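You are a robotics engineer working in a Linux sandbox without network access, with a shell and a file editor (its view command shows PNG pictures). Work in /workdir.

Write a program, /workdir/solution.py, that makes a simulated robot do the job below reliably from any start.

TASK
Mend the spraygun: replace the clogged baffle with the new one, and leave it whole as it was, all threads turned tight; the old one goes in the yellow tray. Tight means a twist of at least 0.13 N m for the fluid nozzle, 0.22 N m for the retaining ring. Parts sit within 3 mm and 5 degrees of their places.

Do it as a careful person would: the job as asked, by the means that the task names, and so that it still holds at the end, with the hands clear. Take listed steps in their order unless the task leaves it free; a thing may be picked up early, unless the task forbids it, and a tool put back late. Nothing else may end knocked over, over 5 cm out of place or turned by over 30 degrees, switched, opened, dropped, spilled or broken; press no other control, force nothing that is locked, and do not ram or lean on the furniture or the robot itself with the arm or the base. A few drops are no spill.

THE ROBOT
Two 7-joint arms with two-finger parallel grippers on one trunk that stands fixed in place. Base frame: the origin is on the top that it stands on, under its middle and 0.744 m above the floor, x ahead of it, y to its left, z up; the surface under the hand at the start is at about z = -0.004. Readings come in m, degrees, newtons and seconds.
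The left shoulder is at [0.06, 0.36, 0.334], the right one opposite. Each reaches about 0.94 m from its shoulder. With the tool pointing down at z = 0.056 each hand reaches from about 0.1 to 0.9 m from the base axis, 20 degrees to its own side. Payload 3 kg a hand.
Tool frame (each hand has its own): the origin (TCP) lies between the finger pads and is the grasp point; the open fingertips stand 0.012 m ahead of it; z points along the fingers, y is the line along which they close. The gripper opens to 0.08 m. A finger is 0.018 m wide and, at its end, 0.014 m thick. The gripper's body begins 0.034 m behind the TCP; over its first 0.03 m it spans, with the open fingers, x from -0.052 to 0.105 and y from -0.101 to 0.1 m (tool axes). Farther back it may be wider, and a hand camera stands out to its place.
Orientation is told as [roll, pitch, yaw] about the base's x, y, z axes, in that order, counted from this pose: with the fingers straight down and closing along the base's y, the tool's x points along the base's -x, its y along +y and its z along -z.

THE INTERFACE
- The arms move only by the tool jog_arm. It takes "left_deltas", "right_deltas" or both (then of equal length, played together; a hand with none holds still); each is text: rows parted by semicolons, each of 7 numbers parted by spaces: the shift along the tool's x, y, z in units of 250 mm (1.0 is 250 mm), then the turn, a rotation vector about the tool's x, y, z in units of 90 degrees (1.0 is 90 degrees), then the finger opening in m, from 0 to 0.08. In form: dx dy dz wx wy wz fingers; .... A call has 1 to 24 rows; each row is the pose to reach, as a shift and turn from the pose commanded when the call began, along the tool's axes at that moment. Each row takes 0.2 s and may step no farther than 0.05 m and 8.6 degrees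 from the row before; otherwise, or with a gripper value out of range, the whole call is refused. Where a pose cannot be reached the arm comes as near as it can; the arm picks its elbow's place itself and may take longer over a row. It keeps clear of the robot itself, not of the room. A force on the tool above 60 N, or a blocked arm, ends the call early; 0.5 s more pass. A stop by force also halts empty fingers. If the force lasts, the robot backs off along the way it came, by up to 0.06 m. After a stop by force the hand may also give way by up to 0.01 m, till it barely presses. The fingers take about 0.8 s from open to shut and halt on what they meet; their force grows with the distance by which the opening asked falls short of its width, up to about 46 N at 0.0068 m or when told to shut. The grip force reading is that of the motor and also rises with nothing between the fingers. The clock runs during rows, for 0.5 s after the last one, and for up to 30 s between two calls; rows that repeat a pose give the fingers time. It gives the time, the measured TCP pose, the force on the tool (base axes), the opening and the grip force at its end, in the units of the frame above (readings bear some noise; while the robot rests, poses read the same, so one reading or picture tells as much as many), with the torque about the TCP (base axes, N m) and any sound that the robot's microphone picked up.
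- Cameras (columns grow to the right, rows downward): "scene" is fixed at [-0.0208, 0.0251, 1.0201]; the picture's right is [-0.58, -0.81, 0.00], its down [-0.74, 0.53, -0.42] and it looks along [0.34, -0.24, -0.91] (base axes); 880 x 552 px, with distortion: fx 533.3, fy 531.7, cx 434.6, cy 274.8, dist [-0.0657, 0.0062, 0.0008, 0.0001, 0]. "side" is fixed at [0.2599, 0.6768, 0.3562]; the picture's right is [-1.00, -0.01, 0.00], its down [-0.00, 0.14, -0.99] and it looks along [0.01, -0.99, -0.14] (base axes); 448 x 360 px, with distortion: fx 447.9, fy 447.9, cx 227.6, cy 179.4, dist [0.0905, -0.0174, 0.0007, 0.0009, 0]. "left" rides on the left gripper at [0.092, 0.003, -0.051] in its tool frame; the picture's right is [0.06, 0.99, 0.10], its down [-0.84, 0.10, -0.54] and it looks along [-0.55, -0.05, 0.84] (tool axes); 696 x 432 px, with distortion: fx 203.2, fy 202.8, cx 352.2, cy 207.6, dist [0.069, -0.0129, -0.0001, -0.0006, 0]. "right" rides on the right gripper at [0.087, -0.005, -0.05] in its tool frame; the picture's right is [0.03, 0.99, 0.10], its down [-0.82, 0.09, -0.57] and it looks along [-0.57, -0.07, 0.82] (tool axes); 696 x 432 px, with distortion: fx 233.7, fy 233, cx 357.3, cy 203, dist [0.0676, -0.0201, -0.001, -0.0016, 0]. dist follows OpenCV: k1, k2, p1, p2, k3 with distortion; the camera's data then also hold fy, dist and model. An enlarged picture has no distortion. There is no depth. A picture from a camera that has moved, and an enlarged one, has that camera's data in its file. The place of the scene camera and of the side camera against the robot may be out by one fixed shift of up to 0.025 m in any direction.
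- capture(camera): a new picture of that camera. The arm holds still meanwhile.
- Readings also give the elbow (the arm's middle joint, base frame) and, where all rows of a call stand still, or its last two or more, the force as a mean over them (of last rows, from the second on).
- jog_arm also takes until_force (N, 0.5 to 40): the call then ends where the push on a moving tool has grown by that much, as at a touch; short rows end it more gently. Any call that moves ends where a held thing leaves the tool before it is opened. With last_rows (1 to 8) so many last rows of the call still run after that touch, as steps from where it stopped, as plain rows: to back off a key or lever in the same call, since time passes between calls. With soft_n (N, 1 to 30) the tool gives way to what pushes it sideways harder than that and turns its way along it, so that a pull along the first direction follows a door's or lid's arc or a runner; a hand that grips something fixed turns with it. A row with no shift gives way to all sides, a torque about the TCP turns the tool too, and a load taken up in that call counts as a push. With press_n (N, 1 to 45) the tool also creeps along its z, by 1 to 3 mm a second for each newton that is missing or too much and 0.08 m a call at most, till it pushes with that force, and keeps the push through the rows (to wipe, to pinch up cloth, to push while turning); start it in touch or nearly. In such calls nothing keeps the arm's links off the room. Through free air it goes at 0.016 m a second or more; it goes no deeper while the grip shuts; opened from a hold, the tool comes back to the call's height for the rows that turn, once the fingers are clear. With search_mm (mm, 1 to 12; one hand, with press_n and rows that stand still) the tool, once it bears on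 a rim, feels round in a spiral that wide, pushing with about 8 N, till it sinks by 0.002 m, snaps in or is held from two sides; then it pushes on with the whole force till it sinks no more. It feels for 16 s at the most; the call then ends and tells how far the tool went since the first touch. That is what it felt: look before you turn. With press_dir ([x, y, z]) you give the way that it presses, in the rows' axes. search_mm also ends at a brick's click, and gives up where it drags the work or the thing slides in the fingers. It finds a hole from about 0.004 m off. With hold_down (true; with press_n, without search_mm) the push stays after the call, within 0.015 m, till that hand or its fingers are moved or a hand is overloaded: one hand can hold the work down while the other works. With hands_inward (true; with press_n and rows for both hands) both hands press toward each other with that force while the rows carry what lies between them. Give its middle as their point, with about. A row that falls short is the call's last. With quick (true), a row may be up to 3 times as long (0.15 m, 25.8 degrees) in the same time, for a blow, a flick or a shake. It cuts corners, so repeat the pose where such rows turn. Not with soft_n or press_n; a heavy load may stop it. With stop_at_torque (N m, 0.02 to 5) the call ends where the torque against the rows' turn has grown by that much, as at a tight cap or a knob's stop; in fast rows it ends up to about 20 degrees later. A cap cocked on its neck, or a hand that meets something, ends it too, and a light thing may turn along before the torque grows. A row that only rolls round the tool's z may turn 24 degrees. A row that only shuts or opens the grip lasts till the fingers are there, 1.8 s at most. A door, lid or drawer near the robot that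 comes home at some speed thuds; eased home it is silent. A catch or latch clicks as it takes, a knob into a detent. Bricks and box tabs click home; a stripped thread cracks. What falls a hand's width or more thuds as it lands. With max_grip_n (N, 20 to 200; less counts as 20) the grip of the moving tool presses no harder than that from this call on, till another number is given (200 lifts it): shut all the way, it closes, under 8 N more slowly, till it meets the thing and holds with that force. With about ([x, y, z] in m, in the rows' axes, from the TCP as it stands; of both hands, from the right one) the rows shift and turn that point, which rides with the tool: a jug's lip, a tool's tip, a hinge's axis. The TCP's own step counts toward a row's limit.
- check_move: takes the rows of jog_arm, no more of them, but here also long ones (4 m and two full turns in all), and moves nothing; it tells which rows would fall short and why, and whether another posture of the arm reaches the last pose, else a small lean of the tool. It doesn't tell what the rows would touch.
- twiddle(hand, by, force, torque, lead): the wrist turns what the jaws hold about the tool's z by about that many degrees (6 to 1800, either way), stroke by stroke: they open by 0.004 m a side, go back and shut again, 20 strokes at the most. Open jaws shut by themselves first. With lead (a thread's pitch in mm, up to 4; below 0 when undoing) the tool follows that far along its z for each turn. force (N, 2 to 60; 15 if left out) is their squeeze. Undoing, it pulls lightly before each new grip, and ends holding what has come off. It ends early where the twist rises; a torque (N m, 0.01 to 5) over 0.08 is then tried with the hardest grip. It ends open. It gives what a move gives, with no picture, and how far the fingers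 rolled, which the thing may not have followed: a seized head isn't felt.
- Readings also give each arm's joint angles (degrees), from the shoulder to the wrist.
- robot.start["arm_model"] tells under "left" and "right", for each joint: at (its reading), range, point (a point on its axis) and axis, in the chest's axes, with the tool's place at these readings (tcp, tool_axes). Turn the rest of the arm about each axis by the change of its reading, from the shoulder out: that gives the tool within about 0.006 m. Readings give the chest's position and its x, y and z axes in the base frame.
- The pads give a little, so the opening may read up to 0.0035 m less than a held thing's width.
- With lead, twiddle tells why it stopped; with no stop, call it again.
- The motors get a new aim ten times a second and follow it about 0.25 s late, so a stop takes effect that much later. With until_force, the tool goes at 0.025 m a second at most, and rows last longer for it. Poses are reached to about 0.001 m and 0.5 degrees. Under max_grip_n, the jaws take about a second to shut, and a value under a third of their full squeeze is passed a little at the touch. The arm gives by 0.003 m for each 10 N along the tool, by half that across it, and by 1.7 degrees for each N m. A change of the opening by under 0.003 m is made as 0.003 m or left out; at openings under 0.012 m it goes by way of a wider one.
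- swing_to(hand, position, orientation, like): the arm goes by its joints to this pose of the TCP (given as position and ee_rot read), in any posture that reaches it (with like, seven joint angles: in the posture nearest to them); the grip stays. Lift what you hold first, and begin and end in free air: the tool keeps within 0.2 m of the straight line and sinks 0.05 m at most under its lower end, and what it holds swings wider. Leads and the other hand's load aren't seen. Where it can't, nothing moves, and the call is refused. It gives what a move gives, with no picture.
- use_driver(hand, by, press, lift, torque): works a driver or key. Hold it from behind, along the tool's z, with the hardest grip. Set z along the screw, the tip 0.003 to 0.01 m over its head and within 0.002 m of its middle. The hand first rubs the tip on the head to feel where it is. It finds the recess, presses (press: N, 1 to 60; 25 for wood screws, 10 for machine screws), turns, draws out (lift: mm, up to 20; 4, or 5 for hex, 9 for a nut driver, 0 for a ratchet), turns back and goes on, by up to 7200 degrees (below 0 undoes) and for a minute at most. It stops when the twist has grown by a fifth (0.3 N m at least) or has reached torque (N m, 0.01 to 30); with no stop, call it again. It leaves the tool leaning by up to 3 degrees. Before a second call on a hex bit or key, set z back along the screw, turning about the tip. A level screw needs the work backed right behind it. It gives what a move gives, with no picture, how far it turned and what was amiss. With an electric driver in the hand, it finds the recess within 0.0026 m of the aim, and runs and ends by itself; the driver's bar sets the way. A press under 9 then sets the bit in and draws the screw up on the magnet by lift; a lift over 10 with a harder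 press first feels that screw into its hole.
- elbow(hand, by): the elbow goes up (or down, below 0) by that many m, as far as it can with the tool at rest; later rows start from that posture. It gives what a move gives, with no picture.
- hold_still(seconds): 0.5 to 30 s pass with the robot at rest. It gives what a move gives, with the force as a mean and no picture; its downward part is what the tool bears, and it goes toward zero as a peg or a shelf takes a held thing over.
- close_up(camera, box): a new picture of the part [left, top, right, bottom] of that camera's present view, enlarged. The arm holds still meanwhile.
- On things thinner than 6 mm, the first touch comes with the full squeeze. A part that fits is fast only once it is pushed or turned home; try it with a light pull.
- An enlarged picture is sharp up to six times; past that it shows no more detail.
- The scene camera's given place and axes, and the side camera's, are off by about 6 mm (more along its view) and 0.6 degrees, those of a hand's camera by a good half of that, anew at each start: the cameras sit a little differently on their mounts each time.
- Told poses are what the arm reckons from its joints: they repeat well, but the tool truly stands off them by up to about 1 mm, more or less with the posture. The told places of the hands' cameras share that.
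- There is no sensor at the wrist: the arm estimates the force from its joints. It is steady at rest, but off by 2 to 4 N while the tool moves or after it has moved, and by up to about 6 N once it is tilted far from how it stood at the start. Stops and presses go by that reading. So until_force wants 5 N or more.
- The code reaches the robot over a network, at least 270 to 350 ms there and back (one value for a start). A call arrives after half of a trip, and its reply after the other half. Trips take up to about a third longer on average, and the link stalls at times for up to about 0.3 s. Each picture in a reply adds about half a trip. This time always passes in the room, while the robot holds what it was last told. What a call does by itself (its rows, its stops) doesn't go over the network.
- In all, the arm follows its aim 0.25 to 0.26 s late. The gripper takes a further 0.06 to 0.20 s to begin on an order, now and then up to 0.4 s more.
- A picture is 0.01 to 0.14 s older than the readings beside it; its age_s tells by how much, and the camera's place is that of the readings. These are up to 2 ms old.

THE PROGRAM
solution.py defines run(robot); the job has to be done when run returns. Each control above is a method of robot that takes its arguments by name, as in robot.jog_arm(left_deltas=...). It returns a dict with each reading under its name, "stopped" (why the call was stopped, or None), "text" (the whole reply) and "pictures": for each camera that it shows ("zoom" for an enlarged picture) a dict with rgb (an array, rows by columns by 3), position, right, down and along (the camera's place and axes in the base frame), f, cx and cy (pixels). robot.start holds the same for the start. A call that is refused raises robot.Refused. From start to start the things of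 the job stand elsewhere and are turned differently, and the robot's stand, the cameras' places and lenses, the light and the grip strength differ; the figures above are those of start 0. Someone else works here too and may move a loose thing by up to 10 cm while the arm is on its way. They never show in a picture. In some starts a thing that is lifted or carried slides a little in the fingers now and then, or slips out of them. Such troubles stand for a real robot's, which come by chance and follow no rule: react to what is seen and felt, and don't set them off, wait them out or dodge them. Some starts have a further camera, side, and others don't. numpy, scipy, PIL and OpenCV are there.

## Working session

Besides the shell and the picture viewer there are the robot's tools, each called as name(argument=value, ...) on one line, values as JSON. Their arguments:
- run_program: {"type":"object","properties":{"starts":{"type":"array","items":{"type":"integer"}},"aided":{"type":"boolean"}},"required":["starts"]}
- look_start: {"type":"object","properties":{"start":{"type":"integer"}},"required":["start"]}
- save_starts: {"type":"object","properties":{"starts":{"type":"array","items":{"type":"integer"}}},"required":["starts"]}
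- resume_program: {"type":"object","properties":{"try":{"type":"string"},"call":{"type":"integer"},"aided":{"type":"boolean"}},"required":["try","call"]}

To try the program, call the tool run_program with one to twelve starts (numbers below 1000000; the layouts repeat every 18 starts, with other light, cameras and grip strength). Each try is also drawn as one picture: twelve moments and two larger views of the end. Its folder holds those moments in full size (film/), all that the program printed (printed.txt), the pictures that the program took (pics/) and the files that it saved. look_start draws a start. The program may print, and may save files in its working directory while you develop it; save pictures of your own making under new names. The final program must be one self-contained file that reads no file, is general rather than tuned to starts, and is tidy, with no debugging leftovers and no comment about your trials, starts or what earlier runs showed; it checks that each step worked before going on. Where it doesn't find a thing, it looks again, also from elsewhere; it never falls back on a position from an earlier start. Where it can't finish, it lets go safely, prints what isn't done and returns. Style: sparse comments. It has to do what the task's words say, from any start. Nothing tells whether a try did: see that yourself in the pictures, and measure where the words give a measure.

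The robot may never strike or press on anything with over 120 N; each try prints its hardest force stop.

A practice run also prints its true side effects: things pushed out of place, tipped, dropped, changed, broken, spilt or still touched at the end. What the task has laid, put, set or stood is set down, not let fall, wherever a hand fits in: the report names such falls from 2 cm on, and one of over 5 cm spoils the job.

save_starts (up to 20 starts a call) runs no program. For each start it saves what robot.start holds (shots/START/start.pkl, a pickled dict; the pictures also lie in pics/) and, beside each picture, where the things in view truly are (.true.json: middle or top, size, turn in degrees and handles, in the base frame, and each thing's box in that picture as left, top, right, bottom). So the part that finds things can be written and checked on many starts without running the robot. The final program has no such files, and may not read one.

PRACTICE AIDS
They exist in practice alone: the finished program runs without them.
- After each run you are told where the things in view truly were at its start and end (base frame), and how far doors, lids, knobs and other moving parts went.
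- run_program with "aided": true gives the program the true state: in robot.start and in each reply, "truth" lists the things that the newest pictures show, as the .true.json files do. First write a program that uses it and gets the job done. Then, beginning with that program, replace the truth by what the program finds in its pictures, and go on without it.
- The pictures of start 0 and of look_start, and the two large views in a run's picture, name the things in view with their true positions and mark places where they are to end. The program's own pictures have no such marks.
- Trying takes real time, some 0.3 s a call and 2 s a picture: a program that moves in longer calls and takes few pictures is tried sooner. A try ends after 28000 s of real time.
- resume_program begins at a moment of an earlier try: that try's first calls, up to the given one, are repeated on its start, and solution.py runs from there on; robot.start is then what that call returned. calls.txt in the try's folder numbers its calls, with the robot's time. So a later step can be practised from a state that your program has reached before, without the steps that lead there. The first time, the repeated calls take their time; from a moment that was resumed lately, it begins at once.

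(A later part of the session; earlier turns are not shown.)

View /workdir/pics/m.jpg

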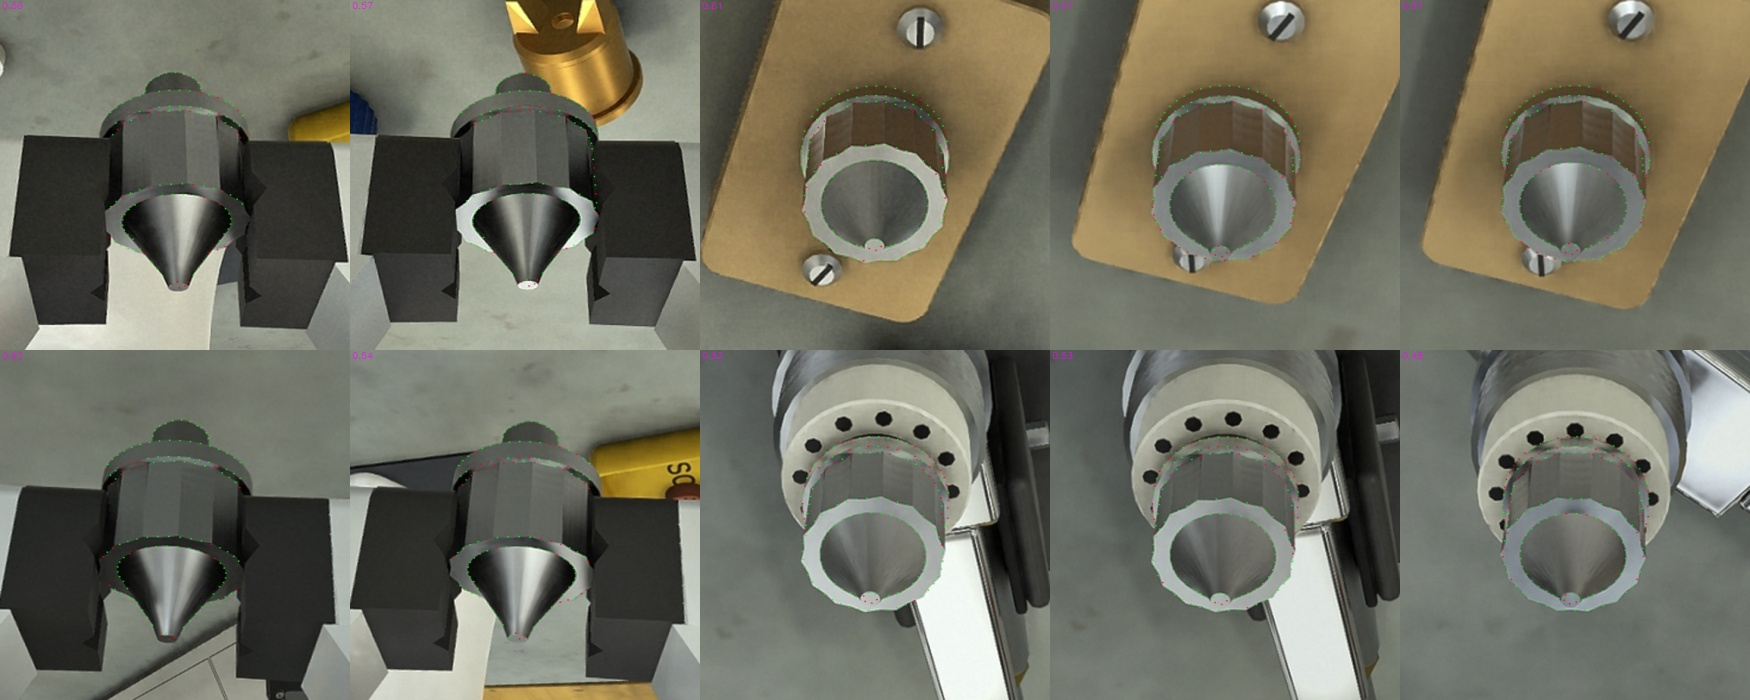

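```bash
cd /workdir && wc -l dev/src/* && cat dev/src/a_*.py dev/src/b_*.py
```

```text
  161 dev/src/a_geometry.py
  226 dev/src/b_shapes.py
  128 dev/src/c_fitting.py
  378 dev/src/d_arm.py
  216 dev/src/e_bench.py
  201 dev/src/f_hands.py
  626 dev/src/g_job.py
 1936 total
"""Mend the spray gun: strip its head, swap the baffle, and build the head up again.

A hand pose is (x, y, z, yaw, tilt): the jaws always close level, and tilt leans the hand about them.
"""
from collections import namedtuple
from itertools import islice

import cv2
import numpy as np
from scipy import ndimage, optimize
from scipy.spatial import ConvexHull, KDTree
from scipy.spatial.transform import Rotation

MM = 0.001
X_AXIS, Y_AXIS, UP = np.eye(3)
FINGERS_DOWN = np.diag([-1.0, 1.0, -1.0])


class Trouble(Exception):
    """A step did not work."""


# ---------------------------------------------------------------- geometry

def unit(v):
    return v / np.maximum(np.linalg.norm(v, axis=-1, keepdims=True), 1e-12)


def wrap(degrees, period=360.0):
    return (degrees + period / 2) % period - period / 2


def heading(degrees):
    return np.array([np.cos(np.radians(degrees)), np.sin(np.radians(degrees)), 0.0])


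def bearing(v):
    return np.degrees(np.arctan2(v[1], v[0]))


def level_gap(a, b):
    return np.hypot(a[0] - b[0], a[1] - b[1])


def turn(vector_degrees):
    return cv2.Rodrigues(np.radians(np.asarray(vector_degrees, float)))[0]


def turn_vector(matrix):
    return Rotation.from_matrix(matrix).as_rotvec(degrees=True)


def make_pose(point, yaw, tilt=0.0):
    return np.array([*point, yaw, tilt], float)


def tool_axes(pose):
    return turn(UP * pose[3]) @ FINGERS_DOWN @ turn(Y_AXIS * pose[4])


def shifted(pose, shift):
    return make_pose(pose[:3] + shift, *pose[3:])


def at_height(pose, z):
    return shifted(pose, UP * (z - pose[2]))


def grid(*ranges):
    return np.stack(np.meshgrid(*ranges, indexing="ij"), -1).reshape(-1, len(ranges))


def along_edges(corners, spacing, closed=True):
    """Points along a polygon's sides, and the sides' directions there."""
    corners = np.asarray(corners, float)
    ends = np.roll(corners, -1, axis=0)
    points, tangents = [], []
    for a, b in list(zip(corners, ends))[:None if closed else -1]:
        n = max(2, round(np.linalg.norm(b - a) / spacing))
        points.append(a + np.outer((np.arange(n) + 0.5) / n, b - a))
        tangents.append(np.tile(unit(b - a), (n, 1)))
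    return np.vstack(points), np.vstack(tangents)


class View:
    """A picture with its camera; the columns of axes are right, down and along."""

    def __init__(self, rgb, origin, axes, focal, centre, dist=None, grey=None):
        self.rgb, self.origin, self.axes = rgb, origin, axes
        self.focal, self.centre, self.dist, self.grey = np.asarray(focal), np.asarray(centre), dist, grey

    @classmethod
    def of(cls, pic):
        axes = Rotation.from_matrix(np.column_stack([pic["right"], pic["down"], pic["along"]])).as_matrix()
        dist = np.array(pic["dist"], float) if pic.get("dist") is not None else None
        return cls(np.asarray(pic["rgb"]), np.array(pic["position"], float), axes,
                   (pic["f"], pic.get("fy", pic["f"])), (pic["cx"], pic["cy"]), dist)

    def placed(self, origin, axes):
        return View(self.rgb, origin, axes, self.focal, self.centre, self.dist, self.grey)

    @property
    def size(self):
        return np.array(self.rgb.shape[1::-1])

    def project(self, points):
        local = (np.asarray(points) - self.origin) @ self.axes
        depth = np.maximum(local[..., 2], 1e-4)
        x, y = local[..., 0] / depth, local[..., 1] / depth
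        if self.dist is not None:
            k1, k2, p1, p2, k3 = self.dist
            x, y = np.clip(x, -9, 9), np.clip(y, -9, 9)
            r2 = np.minimum(x * x + y * y, 3.5)
            gain = 1 + r2 * (k1 + r2 * (k2 + r2 * k3))
            x, y = (x * gain + 2 * p1 * x * y + p2 * (r2 + 2 * x * x),
                    y * gain + p1 * (r2 + 2 * y * y) + 2 * p2 * x * y)
        return np.stack([x, y], -1) * self.focal + self.centre

    def shows(self, points, border=0):
        uv = self.project(points)
        return np.all((uv >= border) & (uv <= self.size - 1 - border), axis=-1)

    def range_to(self, point):
        return np.linalg.norm(point - self.origin)

    def sample(self, points, image=None, border=cv2.BORDER_CONSTANT):
        """Values of the picture (or of an image like it) at a rows x columns array of points."""
        uv = np.clip(self.project(points), -99, 9999).astype(np.float32)
        return cv2.remap(self.rgb if image is None else image, uv, None, cv2.INTER_LINEAR, borderMode=border)

    def tones(self, points):
        """Hue, saturation and brightness at a rows x columns array of points; the table is grey and 1."""
        return cv2.cvtColor((self.sample(points) / self.grey).astype(np.float32), cv2.COLOR_RGB2HSV)

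    def without(self, solids):
        """The view with the solids blacked out."""
        rgb = self.rgb.copy()
        for solid in solids:
            points = solid.filling()
            ahead = unit(points - self.origin) @ self.axes[:, 2] > 0.2
            if ahead.sum() > 2:
                cv2.fillConvexPoly(rgb, cv2.convexHull(self.project(points[ahead]).astype(np.int32)), (0, 0, 0))
        return View(rgb, self.origin, self.axes, self.focal, self.centre, self.dist, self.grey)

    def facing(self, point, half, pixel):
        """The same sight by an ideal camera aimed at the point, with pixels of a given size there."""
        n = 2 * round(half / pixel)
        along = unit(point - self.origin)
        right = unit(np.cross(self.axes[:, 1], along))
        down = np.cross(along, right)
        steps = (np.arange(n) - (n - 1) / 2) * pixel
        plane = point + steps[None, :, None] * right + steps[:, None, None] * down
        shrink = np.linalg.norm(self.project(point + right * pixel) - self.project(point))
        image = self.rgb.astype(np.float32)
        if shrink > 1.2:
            image = cv2.GaussianBlur(image, (0, 0), 0.4 * min(shrink, 12))
        return View(self.sample(plane, image, cv2.BORDER_REPLICATE), self.origin,
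                    np.column_stack([right, down, along]), [self.range_to(point) / pixel] * 2,
                    [(n - 1) / 2] * 2, grey=self.grey)


# ---------------------------------------------------------------- shapes

def circle(radius, centre, spacing):
    angles = np.linspace(0, 2 * np.pi, max(6, round(2 * np.pi * radius / spacing)), endpoint=False)
    out = np.column_stack([np.cos(angles), np.sin(angles), 0 * angles])
    return centre + radius * out, np.cross(UP, out)


def rectangle(length, width, z, spacing):
    return along_edges([(x * length / 2, y * width / 2, z) for x, y in ((-1, -1), (1, -1), (1, 1), (-1, 1))], spacing)


def joined(curves):
    return tuple(np.vstack(column) for column in zip(*curves))


class Shape:
    """Turned parts, in mm: anticlockwise outlines of (radius, height), drawn lines and convex lumps."""

    CELL, SPACING = 0.2, 1.2

    def __init__(self, outlines, lines=(), lumps=()):
        self.outlines = [np.array(outline, float) for outline in outlines]
        self.lines, self.lumps = list(lines), list(lumps)
        corners = np.vstack(self.outlines)
        self.radius, self.low = corners[:, 0].max(), corners[:, 1].min()
        self.high = max([corners[:, 1].max()] + [lump[:, 2].max() for lump in lumps])
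        curves = [circle(r, UP * z, self.SPACING) for r, z in np.unique(corners, axis=0) if r > 0] + self.lines
        for lump in self.lumps:
            curves += [along_edges(lump[:4], self.SPACING), along_edges(lump[4:], self.SPACING)]
            curves += [along_edges(lump[i::4], self.SPACING, closed=False) for i in range(4)]
        self.creases = joined(curves)
        self.skin = np.vstack([circle(r, UP * z, 5)[0] for outline in self.outlines
                               for r, z in along_edges(outline, 4)[0]])
        self.planes = [ConvexHull(lump).equations for lump in self.lumps]
        section = np.zeros(self.cells(self.radius, self.high)[::-1] + 3, np.uint8)
        for outline in self.outlines:
            cv2.fillPoly(section, [self.cells(*outline.T).T.astype(np.int32)], 1)
        self.section = cv2.erode(section, np.ones((3, 3))) > 0

    @classmethod
    def stack(cls, *layers):
        return cls([outline + (0, z) for shape, z in layers for outline in shape.outlines],
                   [(points + UP * z, tangents) for shape, z in layers for points, tangents in shape.lines],
                   [lump + UP * z for shape, z in layers for lump in shape.lumps])

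    def cells(self, r, z):
        return np.rint([r / self.CELL, (z - self.low) / self.CELL + 2]).astype(int)

    def contains(self, points):
        column, row = self.cells(np.hypot(points[..., 0], points[..., 1]), points[..., 2])
        rows, columns = self.section.shape
        inside = self.section[np.clip(row, 0, rows - 1), np.minimum(column, columns - 1)]
        for planes in self.planes:
            inside |= (points @ planes[:, :3].T + planes[:, 3]).max(-1) < -0.15
        return inside

    def edges(self, eye):
        """Points and tangents of the creases and contours that can be seen from the eye."""
        curves = [self.creases]
        for outline in self.outlines:
            for (r0, z0), (r1, z1) in zip(outline, np.roll(outline, -1, axis=0)):
                cosine = (r0 + (r1 - r0) * (eye[2] - z0) / max(z1 - z0, 1e-6)) / max(np.hypot(*eye[:2]), 1e-6)
                if z1 - z0 > 1.5 and abs(cosine) < 1:
                    for side in (-1, 1):
                        out = heading(bearing(eye) + side * np.degrees(np.arccos(cosine)))
                        curves.append(along_edges([r0 * out + UP * z0, r1 * out + UP * z1], self.SPACING, False))
        points, tangents = joined(curves)
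        seen = self.seen(points, eye)
        return points[seen], tangents[seen]

    def seen(self, points, eye):
        marches = points[:, None] + unit(eye - points)[:, None] * np.geomspace(0.5, 55, 45)[:, None]
        return ~self.contains(marches).any(1)


class Wire:
    """A shape of lines alone, in mm."""

    def __init__(self, curves):
        self.creases = joined(curves)
        points = self.creases[0]
        self.radius, self.low, self.high = np.hypot(*points[:, :2].T).max(), points[:, 2].min(), points[:, 2].max()
        self.skin = points * [0.8, 0.8, 1]

    def edges(self, eye):
        return self.creases

    def seen(self, points, eye):
        return np.ones(len(points), bool)


class Body:
    """A shape at a place."""

    def __init__(self, shape, origin, axes=None, scale=1.0):
        self.shape, self.origin, self.scale = shape, np.array(origin, float), scale
        self.axes = np.eye(3) if axes is None else axes

    def world(self, points):
        return self.origin + np.asarray(points) @ self.axes.T * self.scale * MM

    def local(self, points):
        return (points - self.origin) @ self.axes / (self.scale * MM)

    def contains(self, points):
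        return self.shape.contains(self.local(points))

    def on_axis(self, height):
        return self.world(UP * height)

    @property
    def middle(self):
        return self.on_axis((self.shape.low + self.shape.high) / 2)

    @property
    def reach(self):
        return np.hypot(self.shape.radius, (self.shape.high - self.shape.low) / 2) * self.scale * MM

    @property
    def yaw(self):
        return bearing(self.axes[:, 0])

    @property
    def lean(self):
        return np.degrees(np.arccos(np.clip(self.axes[2, 2], -1, 1)))

    @property
    def bottom(self):
        return self.world(self.shape.creases[0])[:, 2].min()

    def moved(self, shift=(0, 0, 0), twist=(0, 0, 0), growth=0.0):
        """Shifted, and turned and grown about its middle."""
        rotation, middle = turn(twist), self.middle
        return Body(self.shape, middle + shift + rotation @ (self.origin - middle) * (1 + growth),
                    rotation @ self.axes, self.scale * (1 + growth))

    def edges(self, view, screens=()):
        """The edges, in the shape's own frame, that are in the picture and behind no screen; none of them twice."""
        points, tangents = self.shape.edges(self.local(view.origin))
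        world = self.world(points)
        seen = view.shows(world, 3)
        marches = world[:, None] + unit(view.origin - world)[:, None] * np.geomspace(0.001, 0.08, 30)[:, None]
        for screen in screens:
            seen &= ~screen.contains(marches).any(1)
        near = 0.55 * MM * view.focal[0] / view.range_to(self.middle)
        for first, second in sorted(KDTree(view.project(world)).query_pairs(near)):
            seen[second] &= not seen[first]
        return points[seen], tangents[seen]


def horn(side):
    return np.array([(side * x, y, z) for x, y, z in [
        (4.55, -4, 21.8), (11, -4, 21.8), (11, 4, 21.8), (4.55, 4, 21.8),
        (7.75, -2.7, 29.9), (10.5, -2.7, 29.9), (10.5, 2.7, 29.9), (7.75, 2.7, 29.9)]])


NECK_SHAPE = Shape([[(3.9, -14), (15.75, -14), (15.75, -10.5), (14.5, -10.5), (14.5, -1.2), (13.4, 0), (6.6, 0),
                     (6.6, 7), (5.65, 8), (3.9, 8)]])
BAFFLE_SHAPE = Shape([[(7.1, 0), (12.35, 0), (12.35, 10.3), (7.1, 10.3)]],
                     [circle(1.05, 9.9 * heading(a) + UP * z, 1.2) for a in range(0, 360, 30) for z in (0, 10.3)])
NOZZLE_SHAPE = Shape([[(0, 0), (2.4, 0), (3.6, 1.2), (3.6, 8.7), (9.27, 8.7), (9.27, 10.8), (8.55, 10.8), (8.55, 21),
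                       (6.2, 21.6), (1.1, 29.9), (0, 29.9)]])
CAP_SHAPE = Shape([[(10, 0), (13.8, 0), (13.8, 2.6), (12.2, 2.6), (12.2, 20.35), (10.85, 21.8), (2.5, 21.8),
                    (10, 13)]], lumps=[horn(1), horn(-1)])
RING_SHAPE = Shape([[(15.2, 0), (18.6, 0), (19.35, 0.9), (19.35, 20.6), (18.95, 21.9), (17.65, 23.4), (12.85, 23.4),
                     (12.85, 20.5), (15.2, 20.5)]])
BLOCK_SHAPE = Wire([rectangle(54, 35, 0, 2), circle(5, 0 * UP, 0.7), circle(2.8, 19 * X_AXIS, 2),
                    circle(2.8, -19 * X_AXIS, 2)])
PAD_SHAPES = {side: Wire([along_edges(np.array(line) * [1, side, 1], 0.8, closed=False) for line in (
    [(8.85, 8.6, -5.4), (8.85, 8.6, 7)], [(-8.3, 7.65, -6.5), (8.3, 7.65, -6.5)], [(8.4, 1, 8.8), (8.4, 7.6, 8.8)],
    [(-8.85, 0, 0), (-8.85, 0, -6.4), (-8.85, 7.2, -6.4)], [(8.85, 0, -6.4), (8.85, 7.2, -6.4)])]) for side in (-1, 1)}


class Colour(namedtuple("Colour", "hue span saturation brightness")):
    def mask(self, tones):
        hue, saturation, brightness = np.moveaxis(tones, -1, 0)
        return ((np.abs(wrap(hue - self.hue)) <= self.span) & (saturation == np.clip(saturation, *self.saturation))
                & (brightness == np.clip(brightness, *self.brightness)))


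BLUE = Colour(215, 28, (0.42, 1), (0.05, 9))
BRASS = Colour(40, 26, (0.38, 1), (0.1, 9))
YELLOW = Colour(44, 16, (0.5, 1), (0.3, 9))
RED = Colour(0, 30, (0.28, 1), (0.1, 9))
WOOD = Colour(35, 50, (0.18, 1), (0.4, 9))
WHITE = Colour(0, 180, (0, 0.3), (1.1, 9))
STEEL = Colour(0, 180, (0, 0.45), (0.02, 9))
DARK = Colour(0, 180, (0, 0.5), (0.02, 0.62))
BARE = Colour(0, 180, (0, 0.14), (0.68, 1.25))

Thread = namedtuple("Thread", "pitch length torque")


class Part:
    """A thing to be found, and where it was last seen. Sizes are in mm, for a gun of scale 1.

    The jaws take it across width, down to the height tip. It bears on its face at the height foot, and
    belongs at the height seat on the gun. It looks the same after a turn by period, and can rest at the leans.
    """

    def __init__(self, name, shape, colour, width=0.0, tip=0.0, foot=0.0, seat=0.0, period=0, leans=(0,),
                 thread=None, grip=35):
        self.name, self.shape, self.colour, self.thread, self.grip = name, shape, colour, thread, grip
        self.width, self.tip, self.foot, self.seat, self.period, self.leans = width, tip, foot, seat, period, leans
        self.body = self.hold = None
        self.fallen = False

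    def spun(self, body):
        step = 10 if self.period < 90 else 15
        return [body.moved(twist=body.axes[:, 2] * spin) for spin in range(0, max(self.period, 1), step)]

    def resting(self, point, scale):
        """The ways in which it can lie with its middle over a point of a floor."""
        bodies = []
        for lean in self.leans:
            body = Body(self.shape, point, turn(Y_AXIS * lean), scale)
            body = body.moved([*(point - body.middle)[:2], point[2] - body.bottom])
            if lean % 180:
                rolled = self.spun(body)[::4]
                bodies += [other.moved(twist=UP * yaw) for other in rolled for yaw in range(0, 360, 15)]
            else:
                bodies += self.spun(body)
        return bodies
```

```bash
cd /workdir && cat dev/src/c_*.py dev/src/d_*.py
```

```text
# ---------------------------------------------------------------- fitting shapes to pictures

def direction_code(x, y):
    """Four numbers for a line's normal; the product of two codes is 1 for parallel lines, 0 on average."""
    double = (x + 1j * y) ** 2 / np.maximum(x * x + y * y, 1e-18)
    return (np.stack([double.real, double.imag, (double ** 2).real, (double ** 2).imag], -1) / 2 ** 0.5).astype("f4")


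class Edges:
    """A view's edges, thinned, with strengths from 0 to 1."""

    def __init__(self, view, contrast=0.02):
        self.view = view
        image = cv2.GaussianBlur(np.log(view.rgb.astype(np.float32) + 25), (0, 0), 0.8)
        gx, gy = (cv2.Scharr(image, cv2.CV_32F, *order, scale=1 / 32) for order in ((1, 0), (0, 1)))
        normal = np.sqrt(((gx + 1j * gy) ** 2).mean(-1))
        size = np.abs(normal)
        ridge = (size / (cv2.dilate(size, np.ones((3, 3))) + 1e-9)) ** 3
        strength = ridge * size ** 2 / (size ** 2 + contrast ** 2)
        self.field = direction_code(normal.real, normal.imag) * strength[..., None]

    def outline(self, points, tangents):
        uv = self.view.project(points)
        along = unit(self.view.project(points + tangents * 0.1 * MM) - uv)
        return uv, along[..., ::-1] * [1, -1]

    def across(self, uv, normals, offsets):
        """How well an edge is borne out at each offset along its normal."""
        places = np.clip(uv[:, None] + normals[:, None] * offsets[:, None], -9, 9999).astype(np.float32)
        codes = cv2.remap(self.field, places, None, cv2.INTER_LINEAR)
        return np.maximum((codes * direction_code(*normals.T)[:, None]).sum(-1), 0)

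    def of_body(self, body, screens=()):
        points, tangents = body.edges(self.view, screens)
        return self.outline(body.world(points), tangents @ body.axes.T)

    def support(self, body, screens=()):
        """The share of a body's edges that the picture bears out."""
        uv, normals = self.of_body(body, screens)
        return self.across(uv, normals, np.linspace(-1, 1, 5)).max(1).mean() if len(uv) > 20 else 0.0

    def search(self, bodies, within, screens=(), blur=1.0):
        """Slides each body across the line of sight; gives (score, moved body, body), the best first."""
        field = cv2.GaussianBlur(self.field, (0, 0), blur) * (1 + 2 * blur ** 2) ** 0.5
        found = []
        for body in bodies:
            uv, normals = self.of_body(body, screens)
            if len(uv) < 20:
                continue
            low = np.floor(uv.min(0)).astype(int)
            cells = np.rint(uv - low).astype(int)
            stamp = np.zeros((*(cells.max(0)[::-1] + 1), 4), np.float32)
            np.add.at(stamp, (cells[:, 1], cells[:, 0]), direction_code(*normals.T) / (len(uv) + 20))
            pixel = self.view.range_to(body.middle) / self.view.focal[0]
            n = int(within / pixel) + 1
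            padded = cv2.copyMakeBorder(field, n, n, n, n, cv2.BORDER_CONSTANT)
            window = padded[low[1]:low[1] + stamp.shape[0] + 2 * n, low[0]:low[0] + stamp.shape[1] + 2 * n]
            _, score, _, place = cv2.minMaxLoc(cv2.matchTemplate(window, stamp, cv2.TM_CCORR))
            found.append((score, body.moved(self.view.axes[:, :2] @ (np.array(place) - n) * pixel), body))
        return sorted(found, key=lambda item: -item[0])


def refine(scene, spreads, blurs=(3, 2, 2, 1.4, 1.4, 1, 1, 0.8, 0.8), screens=(), start=None):
    """Adjusts the numbers x, known to within their spreads, till the bodies lie on the pictures' edges.

    scene(x) lists (edges, view, body).
    """
    spreads = np.maximum(spreads, 1e-9)
    x = np.zeros(len(spreads)) if start is None else start / spreads
    for blur in blurs:
        offsets = np.linspace(-2.5 * blur, 2.5 * blur, 2 * int(4 * blur) + 3)
        nudged = [scene((x + 0.01 * step) * spreads) for step in np.eye(len(x))]
        terms = []
        for i, (edges, view, body) in enumerate(scene(x * spreads)):
            edges.view = view
            points, tangents = body.edges(view, screens)
            if len(points):
                uv, normals = edges.outline(body.world(points), tangents @ body.axes.T)
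                moves = np.array([other[i][1].project(other[i][2].world(points)) - uv for other in nudged])
                terms.append((edges, uv, normals, (moves * normals).sum(-1).T / 0.01))
        step = np.zeros(len(x))
        for _ in range(4):
            matrix, pull = np.eye(len(x)), -x - step
            for edges, uv, normals, slopes in terms:
                votes = edges.across(uv + normals * (slopes @ step)[:, None], normals, offsets) ** 2
                votes *= np.exp(-0.5 * (offsets / blur) ** 2) * (offsets[1] - offsets[0])
                total = votes.sum(1)
                weights = total / (total + 0.3) / (2 * blur) ** 2
                matrix += slopes.T @ (slopes * weights[:, None])
                pull += slopes.T @ (weights * (votes @ offsets) / (total + 1e-9))
            step += np.linalg.solve(matrix, pull)
        x = x + step
    for edges, view, _ in scene(x * spreads):
        edges.view = view
    return x * spreads


Sighting = namedtuple("Sighting", "support body edges")


def spot(view, guesses, colour, within, normal, give, twists, screens=()):
    """The best fit of any of the guesses.

    They may slide within a plane, leave it along its normal by about give, turn by about the twists, and spin.
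    """
    middle, reach = guesses[0].middle, guesses[0].reach
    apart = max(np.linalg.norm(guess.middle - middle) for guess in guesses)
    finest = view.range_to(middle) / 1800
    coarse = Edges(view.facing(middle, 1.3 * reach + within + apart, max(reach / 55, 0.35 * MM, finest)))
    frame = np.linalg.svd([normal])[2]
    best = Sighting(0.0, guesses[0], coarse)
    for _, body, guess in coarse.search(guesses, within, screens)[:4]:
        ray = unit(body.middle - view.origin)
        body = body.moved(ray * ((guess.middle - body.middle) @ normal) / (ray @ normal))
        near = view.facing(body.middle, 1.25 * reach, max(reach / 120, 0.2 * MM, finest))
        edges = Edges(near)

        def adjusted(x, rough=body):
            return rough.moved(x[:3] @ frame, x[3:6] + x[6] * rough.axes[:, 2])

        body = adjusted(refine(lambda x: [(edges, near, adjusted(x))], [give, 0.005, 0.005, *twists, 10], screens=screens))
        skin = body.world(body.shape.skin[body.shape.seen(body.shape.skin, body.local(view.origin))])
        support = edges.support(body, screens) * min(1.0, 0.3 + 2.5 * colour.mask(near.tones(skin[None])).mean())
        if support > best.support:
            best = Sighting(support, body, edges)
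    return best


# ---------------------------------------------------------------- the robot

class Solid:
    """An obstacle: a box whose upright corners may be rounded, or only its wall, with padding all round."""

    def __init__(self, centre, half, axes=None, corner=0.0, wall=None, padding=0.0):
        self.centre, self.half = np.array(centre, float), np.array(half, float)
        self.axes = np.eye(3) if axes is None else axes
        self.corner, self.wall, self.padding = corner, wall, padding

    @classmethod
    def between(cls, low, high, origin=(0, 0, 0), axes=None, scale=1.0, corner=0.0):
        low, high = np.array(low) * scale, np.array(high) * scale
        axes = np.eye(3) if axes is None else axes
        return cls(origin + axes @ (low + high) / 2, (high - low) / 2, axes, corner * scale)

    @classmethod
    def post(cls, foot, radius, height, axes=None):
        return cls.between((-radius, -radius, 0), (radius, radius, height), foot, axes, corner=radius)

    @classmethod
    def rod(cls, a, b, radius):
        return cls((a + b) / 2, X_AXIS * np.linalg.norm(b - a) / 2, np.linalg.svd([b - a])[2].T, padding=radius)

    def padded(self, margin):
        return Solid(self.centre, self.half, self.axes, self.corner, self.wall, self.padding + margin)

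    def carried(self, point, axes):
        return Solid(point + axes @ self.centre, self.half, axes @ self.axes, self.corner)

    def filling(self):
        points = self.centre + grid(*[np.linspace(-1, 1, 11)] * 3) * self.half @ self.axes.T
        return points[self.contains(points)]

    def contains(self, points):
        return self.distance(points) < 0.4 * MM

    def distance(self, points):
        out = np.abs((points - self.centre) @ self.axes) - self.half
        a, b, up = out[..., 0] + self.corner, out[..., 1] + self.corner, out[..., 2]
        side = np.hypot(np.maximum(a, 0), np.maximum(b, 0)) + np.minimum(np.maximum(a, b), 0) - self.corner
        if self.wall:
            side = np.abs(side + self.wall / 2) - self.wall / 2
        return np.hypot(np.maximum(side, 0), np.maximum(up, 0)) + np.minimum(np.maximum(side, up), 0) - self.padding


def box_skin(low, high, spacing):
    points = grid(*(np.linspace(a, b, 2 + int((b - a) / spacing)) for a, b in zip(low, high)))
    return points[np.any(np.isclose(points, low) | np.isclose(points, high), axis=1)] * MM


FULL_OPENING = 0.08
PAD_MIDDLE, PAD_HALF = 0.003, 0.009
FINGER_SKIN = np.vstack([box_skin((-9, 0, -5), (9, 14, 12), 5), box_skin((-10, 8, -20), (10, 22, -10), 8),
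                         box_skin((-11, 12, -36), (11, 27, -22), 8)])
HAND_SKIN = np.vstack([box_skin((-23, -101, -62), (23, 101, -35), 14),
                       box_skin((-32, -103, -106), (32, 103, -66), 20),
                       box_skin((-45, -106, -156), (45, 96, -110), 24),
                       box_skin((-53, -22, -88), (-30, 22, -47), 14),
                       box_skin((72, -22, -92), (113, 22, -47), 14),
                       box_skin((45, -8, -100), (60, 8, -80), 20)])
MAST = [Solid.post((0, 0, -0.02), 0.056, 0.1),
        Solid.between((-0.115, -0.036, 0.07), (0.07, 0.036, 0.125)),
        Solid.post((0, 0, 0.1), 0.025, 1.0, turn(Y_AXIS * -10))]
PEDESTALS = [solid for y in (0.36, -0.36) for solid in (
    Solid.between((-0.1, y - 0.095, -0.02), (0.135, y + 0.095, 0.06), corner=0.05),
    Solid.between((-0.085, y - 0.075, 0.0), (0.13, y + 0.075, 0.15), corner=0.06),
    Solid.post((0.06, y, 0.15), 0.07, 0.1), Solid.post((0.06, y, 0.25), 0.09, 0.16))]
FOOTPLATES = [Solid.between((-0.102, y - 0.097, -0.02), (0.162, y + 0.097, 0.003)) for y in (0.36, -0.36)]


def finger_skin(opening):
    one = FINGER_SKIN + Y_AXIS * opening / 2
    return np.vstack([one, one * [1, -1, 1]])


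def finger_solids(opening):
    return [Solid((0, side * (opening / 2 + y), z), half) for side in (-1, 1)
            for y, z, half in ((0.007, 0.003, (0.009, 0.007, 0.0092)), (0.017, -0.02, (0.01, 0.009, 0.015)))]


Posture = namedtuple("Posture", "q spare links")


class Chain:
    """An arm's kinematics."""

    STRETCHED = 42
    RADII = np.array([0.06, 0.06, 0.058, 0.058, 0.042, 0.052, 0.05])

    def __init__(self, model, chest, sign):
        self.sign = sign
        self.at, self.limits = np.array(model["at"]), np.array(model["range"])
        self.points, self.axes = np.array(model["point"]) + chest, unit(np.array(model["axis"]))
        self.tcp, self.tool = np.array(model["tcp"]) + chest, np.array(model["tool_axes"]).T

    def forward(self, q):
        """Joint points, joint axes, the TCP and the tool's axes."""
        rotation, shift = np.eye(3), np.zeros(3)
        points, axes = np.empty((7, 3)), np.empty((7, 3))
        for i in range(7):
            points[i], axes[i] = rotation @ self.points[i] + shift, rotation @ self.axes[i]
            step = turn(axes[i] * (q[i] - self.at[i]))
            rotation, shift = step @ rotation, step @ (shift - points[i]) + points[i]
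        return points, axes, rotation @ self.tcp + shift, rotation @ self.tool

    def easy_yaw(self, point):
        """The yaw that leaves the wrist in the middle of its range."""
        return bearing(point[:3] - self.points[0]) + self.sign * self.limits[6].mean()

    def trace(self, q, poses):
        """Follows poses with the least turning of the joints, as the robot does."""
        postures, state = [], self.forward(q)
        for pose in poses:
            points, axes, tcp, tool = state
            error = np.r_[pose[:3] - tcp, 0.2 * cv2.Rodrigues(tool_axes(pose) @ tool.T)[0].ravel()]
            jacobian = np.vstack([np.cross(axes, tcp - points).T, 0.2 * axes.T])
            q = q + np.degrees(jacobian.T @ np.linalg.solve(jacobian @ jacobian.T + 2e-5 * np.eye(6), error))
            state = self.forward(q)
            spare = min((q - self.limits[:, 0]).min(), (self.limits[:, 1] - q).min(), (q[3] - self.STRETCHED) / 4)
            postures.append(Posture(q, spare - np.linalg.norm(pose[:3] - state[2]) / 0.005, self.links(*state)))
        return postures

    def upright(self, pose):
        """The posture for a high pose that has the elbow over the arm."""
        azimuth = bearing(pose[:3] - self.points[0])
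        q = np.array([-self.sign * azimuth, -25, 0, 128, 0, 77, self.sign * (pose[3] - azimuth)])
        return self.trace(q, [pose] * 8)[-1]

    def links(self, points, axes, tcp, tool):
        """The ends of rods that cover the arm, from the shoulder to the hand."""
        shoulder, upper, elbow, wrist = points[[0, 2, 3, 5]]
        back, side = axes[4] * np.sign(axes[4] @ (elbow - wrist)), -self.sign * axes[5]
        return np.array([(shoulder - 0.07 * axes[1], shoulder + 0.07 * axes[1]), (shoulder, upper),
                         (elbow - 0.06 * axes[3], elbow + 0.06 * axes[3]), (wrist + 0.31 * back, wrist + 0.18 * back),
                         (wrist + 0.18 * back + 0.05 * side, wrist + 0.085 * side), (wrist, wrist + 0.08 * side),
                         (tcp - 0.24 * tool[:, 2], tcp - 0.15 * tool[:, 2])])


class Camera:
    """A camera, with a correction (a shift and a turn in its own axes) of the place that is told for it."""

    def __init__(self, robot, name):
        self.robot, self.name = robot, name
        self.first = View.of(robot.start["pictures"][name])
        self.correction = np.zeros(6)
        self.grey = np.full(3, 128.0)

    def told(self):
        return self.first

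    @staticmethod
    def nudged(view, axes, correction):
        return view.placed(view.origin + axes @ correction[:3], turn(axes @ correction[3:6]) @ view.axes)

    def corrected(self, view):
        view = self.nudged(view, self.told().axes, self.correction)
        view.grey = self.grey
        return view

    def capture(self):
        return self.corrected(View.of(self.robot.capture(camera=self.name)["pictures"][self.name]))

    def close_up(self, point, half):
        """An enlarged view of what lies round a point, or None if that is out of sight."""
        view = self.corrected(self.told())
        if not view.shows(point, 3):
            return None
        along = unit(point - view.origin)
        across = unit(np.cross(along, view.axes[:, :2].T))
        uv = view.project(point + half * np.vstack([across, -across]))
        low = np.clip(np.floor(uv.min(0)), 0, view.size - 17)
        high = np.clip(np.ceil(uv.max(0)), low + 16, view.size)
        box = [int(v) for v in (*low, *high)]
        return self.corrected(View.of(self.robot.close_up(camera=self.name, box=box)["pictures"]["zoom"]))


class HandCamera(Camera):
    def __init__(self, robot, arm):
        super().__init__(robot, arm.side)
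        self.arm = arm
        self.mount = self.in_tool_frame(self.first)

    def in_tool_frame(self, view):
        return view.placed(self.arm.axes.T @ (view.origin - self.arm.point), self.arm.axes.T @ view.axes)

    def told_at(self, point, axes):
        return self.mount.placed(point + axes @ self.mount.origin, axes @ self.mount.axes)

    def told(self):
        return self.told_at(self.arm.point, self.arm.axes)

    def capture(self):
        hand = finger_solids(self.arm.width) + [Solid.between((-0.02, -0.1, -0.1), (0.02, 0.1, -0.036))]
        return super().capture().without([solid.carried(self.arm.point, self.arm.axes) for solid in hand])

    def sight_pads(self):
        """Shifts the camera till it sees the finger pads where they are; gives the sightings."""
        arm, axes = self.arm, self.told().axes
        pads = [Body(shape, arm.point + arm.axes[:, 1] * side * arm.width / 2, arm.axes)
                for side, shape in PAD_SHAPES.items()]
        views = [self.close_up(pad.middle, 0.03).facing(pad.middle, 0.03, 0.25 * MM) for pad in pads]
        edges = [Edges(view, contrast=0.05) for view in views]

        def scene(x):
            return [(e, self.nudged(view, axes, np.r_[x, 0, 0, 0]), pad) for e, view, pad in zip(edges, views, pads)]

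        def support(shift):
            return sum(e.support(pad.moved(-axes @ shift)) for e, pad in zip(rough, pads))

        rough = [Edges(view.facing(pad.middle, 0.03, 0.5 * MM), contrast=0.1) for view, pad in zip(views, pads)]
        shifts = [axes.T @ (pad.origin - body.origin) for e, pad in zip(rough, pads) for _, body, _ in e.search(
            [pad.moved(e.view.axes[:, 2] * depth) for depth in np.arange(-0.016, 0.017, 0.001)], 0.013)]
        self.correction[:3] += refine(scene, [0.01] * 3, start=max(shifts, key=support))
        return [(e, e.view, axes, pad) for e, pad in zip(edges, pads) if e.support(pad) > 0.35]


class Arm:
    """One arm. Rows count from the commanded pose, so an estimate of that is kept as the aim."""

    TOUCH_N = 7

    def __init__(self, robot, side, readings):
        self.robot, self.side, self.readings = robot, side, readings
        self.sign = 1 if side == "left" else -1
        self.chain = Chain(robot.start["arm_model"][side], np.array(robot.start["chest position"]), self.sign)
        self.camera = HandCamera(robot, self)
        self.aim_point, self.aim_axes = self.point, self.axes
        self.opening = FULL_OPENING
        self.load = None
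        self.gun = None

    def read(self, name):
        return np.array(self.readings[f"{self.side}_{name}"], float)

    @property
    def point(self):
        return self.read("position")

    @property
    def axes(self):
        return Rotation.from_euler("xyz", self.read("ee_rot"), degrees=True).as_matrix() @ FINGERS_DOWN

    @property
    def width(self):
        return float(self.read("grip_width"))

    @property
    def pose(self):
        axes = self.aim_axes
        tilt = np.degrees(np.arctan2(axes[2, 0], -axes[2, 2]))
        return self.unwound(make_pose(self.aim_point, bearing(axes[:, 1]) - 90, tilt))

    def unwound(self, pose):
        easy = self.chain.easy_yaw(pose)
        return make_pose(pose[:3], easy + wrap(pose[3] - easy), pose[4])

    def mirrored(self, left_pose):
        return self.unwound(np.array(left_pose) * [1, self.sign, 1, self.sign, 1])

    def carried(self, hold):
        return Body(hold.shape, self.point + self.axes @ hold.origin, self.axes @ hold.axes, hold.scale)

    def take_in(self, reply, trust):
        """Keeps a reply's readings, and draws the aim toward the measured pose by the share trust."""
        self.readings.update({k: v for k, v in reply.items() if k.startswith(("left_", "right_"))})
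        miss, twist = self.point - self.aim_point, turn_vector(self.axes @ self.aim_axes.T)
        if reply["stopped"] or np.linalg.norm(miss) > 0.003 or np.linalg.norm(twist) > 1.5:
            trust = 1.0
        self.aim_point, self.aim_axes = self.aim_point + trust * miss, turn(trust * twist) @ self.aim_axes
        if self.load and ("left the tool" in (reply["stopped"] or "") or self.width < 0.5 * self.load.width * MM):
            part, self.load = self.load, None
            part.body, part.fallen = self.carried(part.hold), True
            raise Trouble(f"the {part.name} slipped out of the fingers")
        return reply["stopped"]

    def rows(self, poses):
        rows = []
        for pose in poses:
            shift = self.aim_axes.T @ (pose[:3] - self.aim_point) / 0.25
            twist = turn_vector(self.aim_axes.T @ tool_axes(pose)) / 90
            rows.append(" ".join(f"{v:.6f}" for v in (*shift, *twist, self.opening)))
        return {f"{self.side}_deltas": "; ".join(rows)}

    @staticmethod
    def steps(waypoints, stride, swing=7.5):
        poses = []
        for a, b in zip(waypoints, waypoints[1:]):
            n = int(np.ceil(max(np.linalg.norm(b[:3] - a[:3]) / stride, np.linalg.norm(b[3:] - a[3:]) / swing, 1)))
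            poses += [a + (b - a) * (i + 1) / n for i in range(n)]
        return poses

    def follow(self, waypoints, stride=0.04, swing=7.5, trust=0.5, **options):
        """Goes through the waypoints; gives the reason if it was stopped."""
        poses = self.steps([self.pose, *waypoints], stride, swing)
        while poses:
            batch = (self.steps([self.pose, poses[0]], max(stride, 0.01) * 1.15, swing * 1.03) + poses[1:])
            batch, poses = batch[:24], batch[24:]
            reply = self.robot.jog_arm(**self.rows(batch), **options)
            self.aim_point, self.aim_axes = batch[-1][:3], tool_axes(batch[-1])
            stopped = self.take_in(reply, trust)
            if stopped:
                return stopped
            if np.linalg.norm(self.point - batch[-1][:3]) > 0.01:
                return "the pose is out of reach"
        return None

    def move(self, *waypoints, stride=0.04):
        stopped = self.follow(waypoints, stride)
        if stopped:
            raise Trouble(f"the {self.side} arm was stopped: {stopped}")

    def settle(self, pose):
        for _ in range(3):
            if np.linalg.norm(self.point - pose[:3]) < 0.6 * MM:
                return
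            self.move(pose, stride=0.01)

    def feel(self, pose, stride=0.002, force=TOUCH_N):
        """Creeps toward a pose; tells whether it touched something on the way."""
        return bool(self.follow([pose], stride, trust=0.2, until_force=force))

    def ease_to(self, pose, stride):
        """Goes to a pose unless something is in the way; a touch counts only if it is felt again."""
        for force in (self.TOUCH_N + 1, self.TOUCH_N + 4):
            if not self.feel(pose, stride, force):
                return True
            self.move(shifted(self.pose, 0.003 * unit(self.point - pose[:3])))
        return False

    def stand(self, rows=1, **options):
        text = "; ".join([f"0 0 0 0 0 0 {self.opening:.4f}"] * rows)
        reply = self.robot.jog_arm(**{f"{self.side}_deltas": text}, **options)
        self.take_in(reply, float("press_n" in options))
        return reply

    def open(self, opening=FULL_OPENING):
        self.load, self.opening = None, min(opening, FULL_OPENING)
        for _ in range(3):
            if abs(self.width - self.opening) < 0.0032:
                return
            self.stand()

    def shut(self, force):
        self.opening = 0.0
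        for _ in range(3):
            self.stand(2, max_grip_n=force)
            if self.read("grip_force") > 0.4 * force:
                break
        return self.width

    def can_follow(self, waypoints):
        """Asks the robot whether a way is in reach and clear of its own body."""
        poses = self.steps([self.pose, *waypoints], 1.0, 80)
        try:
            return "every row is in reach" in self.robot.check_move(**self.rows(poses[:24]))["text"]
        except self.robot.Refused:
            return False

    def swing(self, pose):
        """Goes by the joints from one high pose to another; tells whether it could."""
        angles = Rotation.from_matrix(tool_axes(pose) @ FINGERS_DOWN).as_euler("xyz", degrees=True)
        try:
            reply = self.robot.swing_to(hand=self.side, position=pose[:3].tolist(), orientation=angles.tolist(),
                                        like=self.chain.upright(pose).q.tolist())
        except self.robot.Refused:
            return False
        self.aim_point, self.aim_axes = pose[:3], tool_axes(pose)
        return not self.take_in(reply, 0.0)

    def twiddle(self, **order):
        self.load = None
        reply = self.robot.twiddle(hand=self.side, **order)
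        self.take_in(reply, 1.0)
        self.opening = 0.0 if self.read("grip_force") > 5 else min(self.width, FULL_OPENING)
        return abs(float(reply.get("fingers rolled", 0.0))), reply["stopped"] or ""
```

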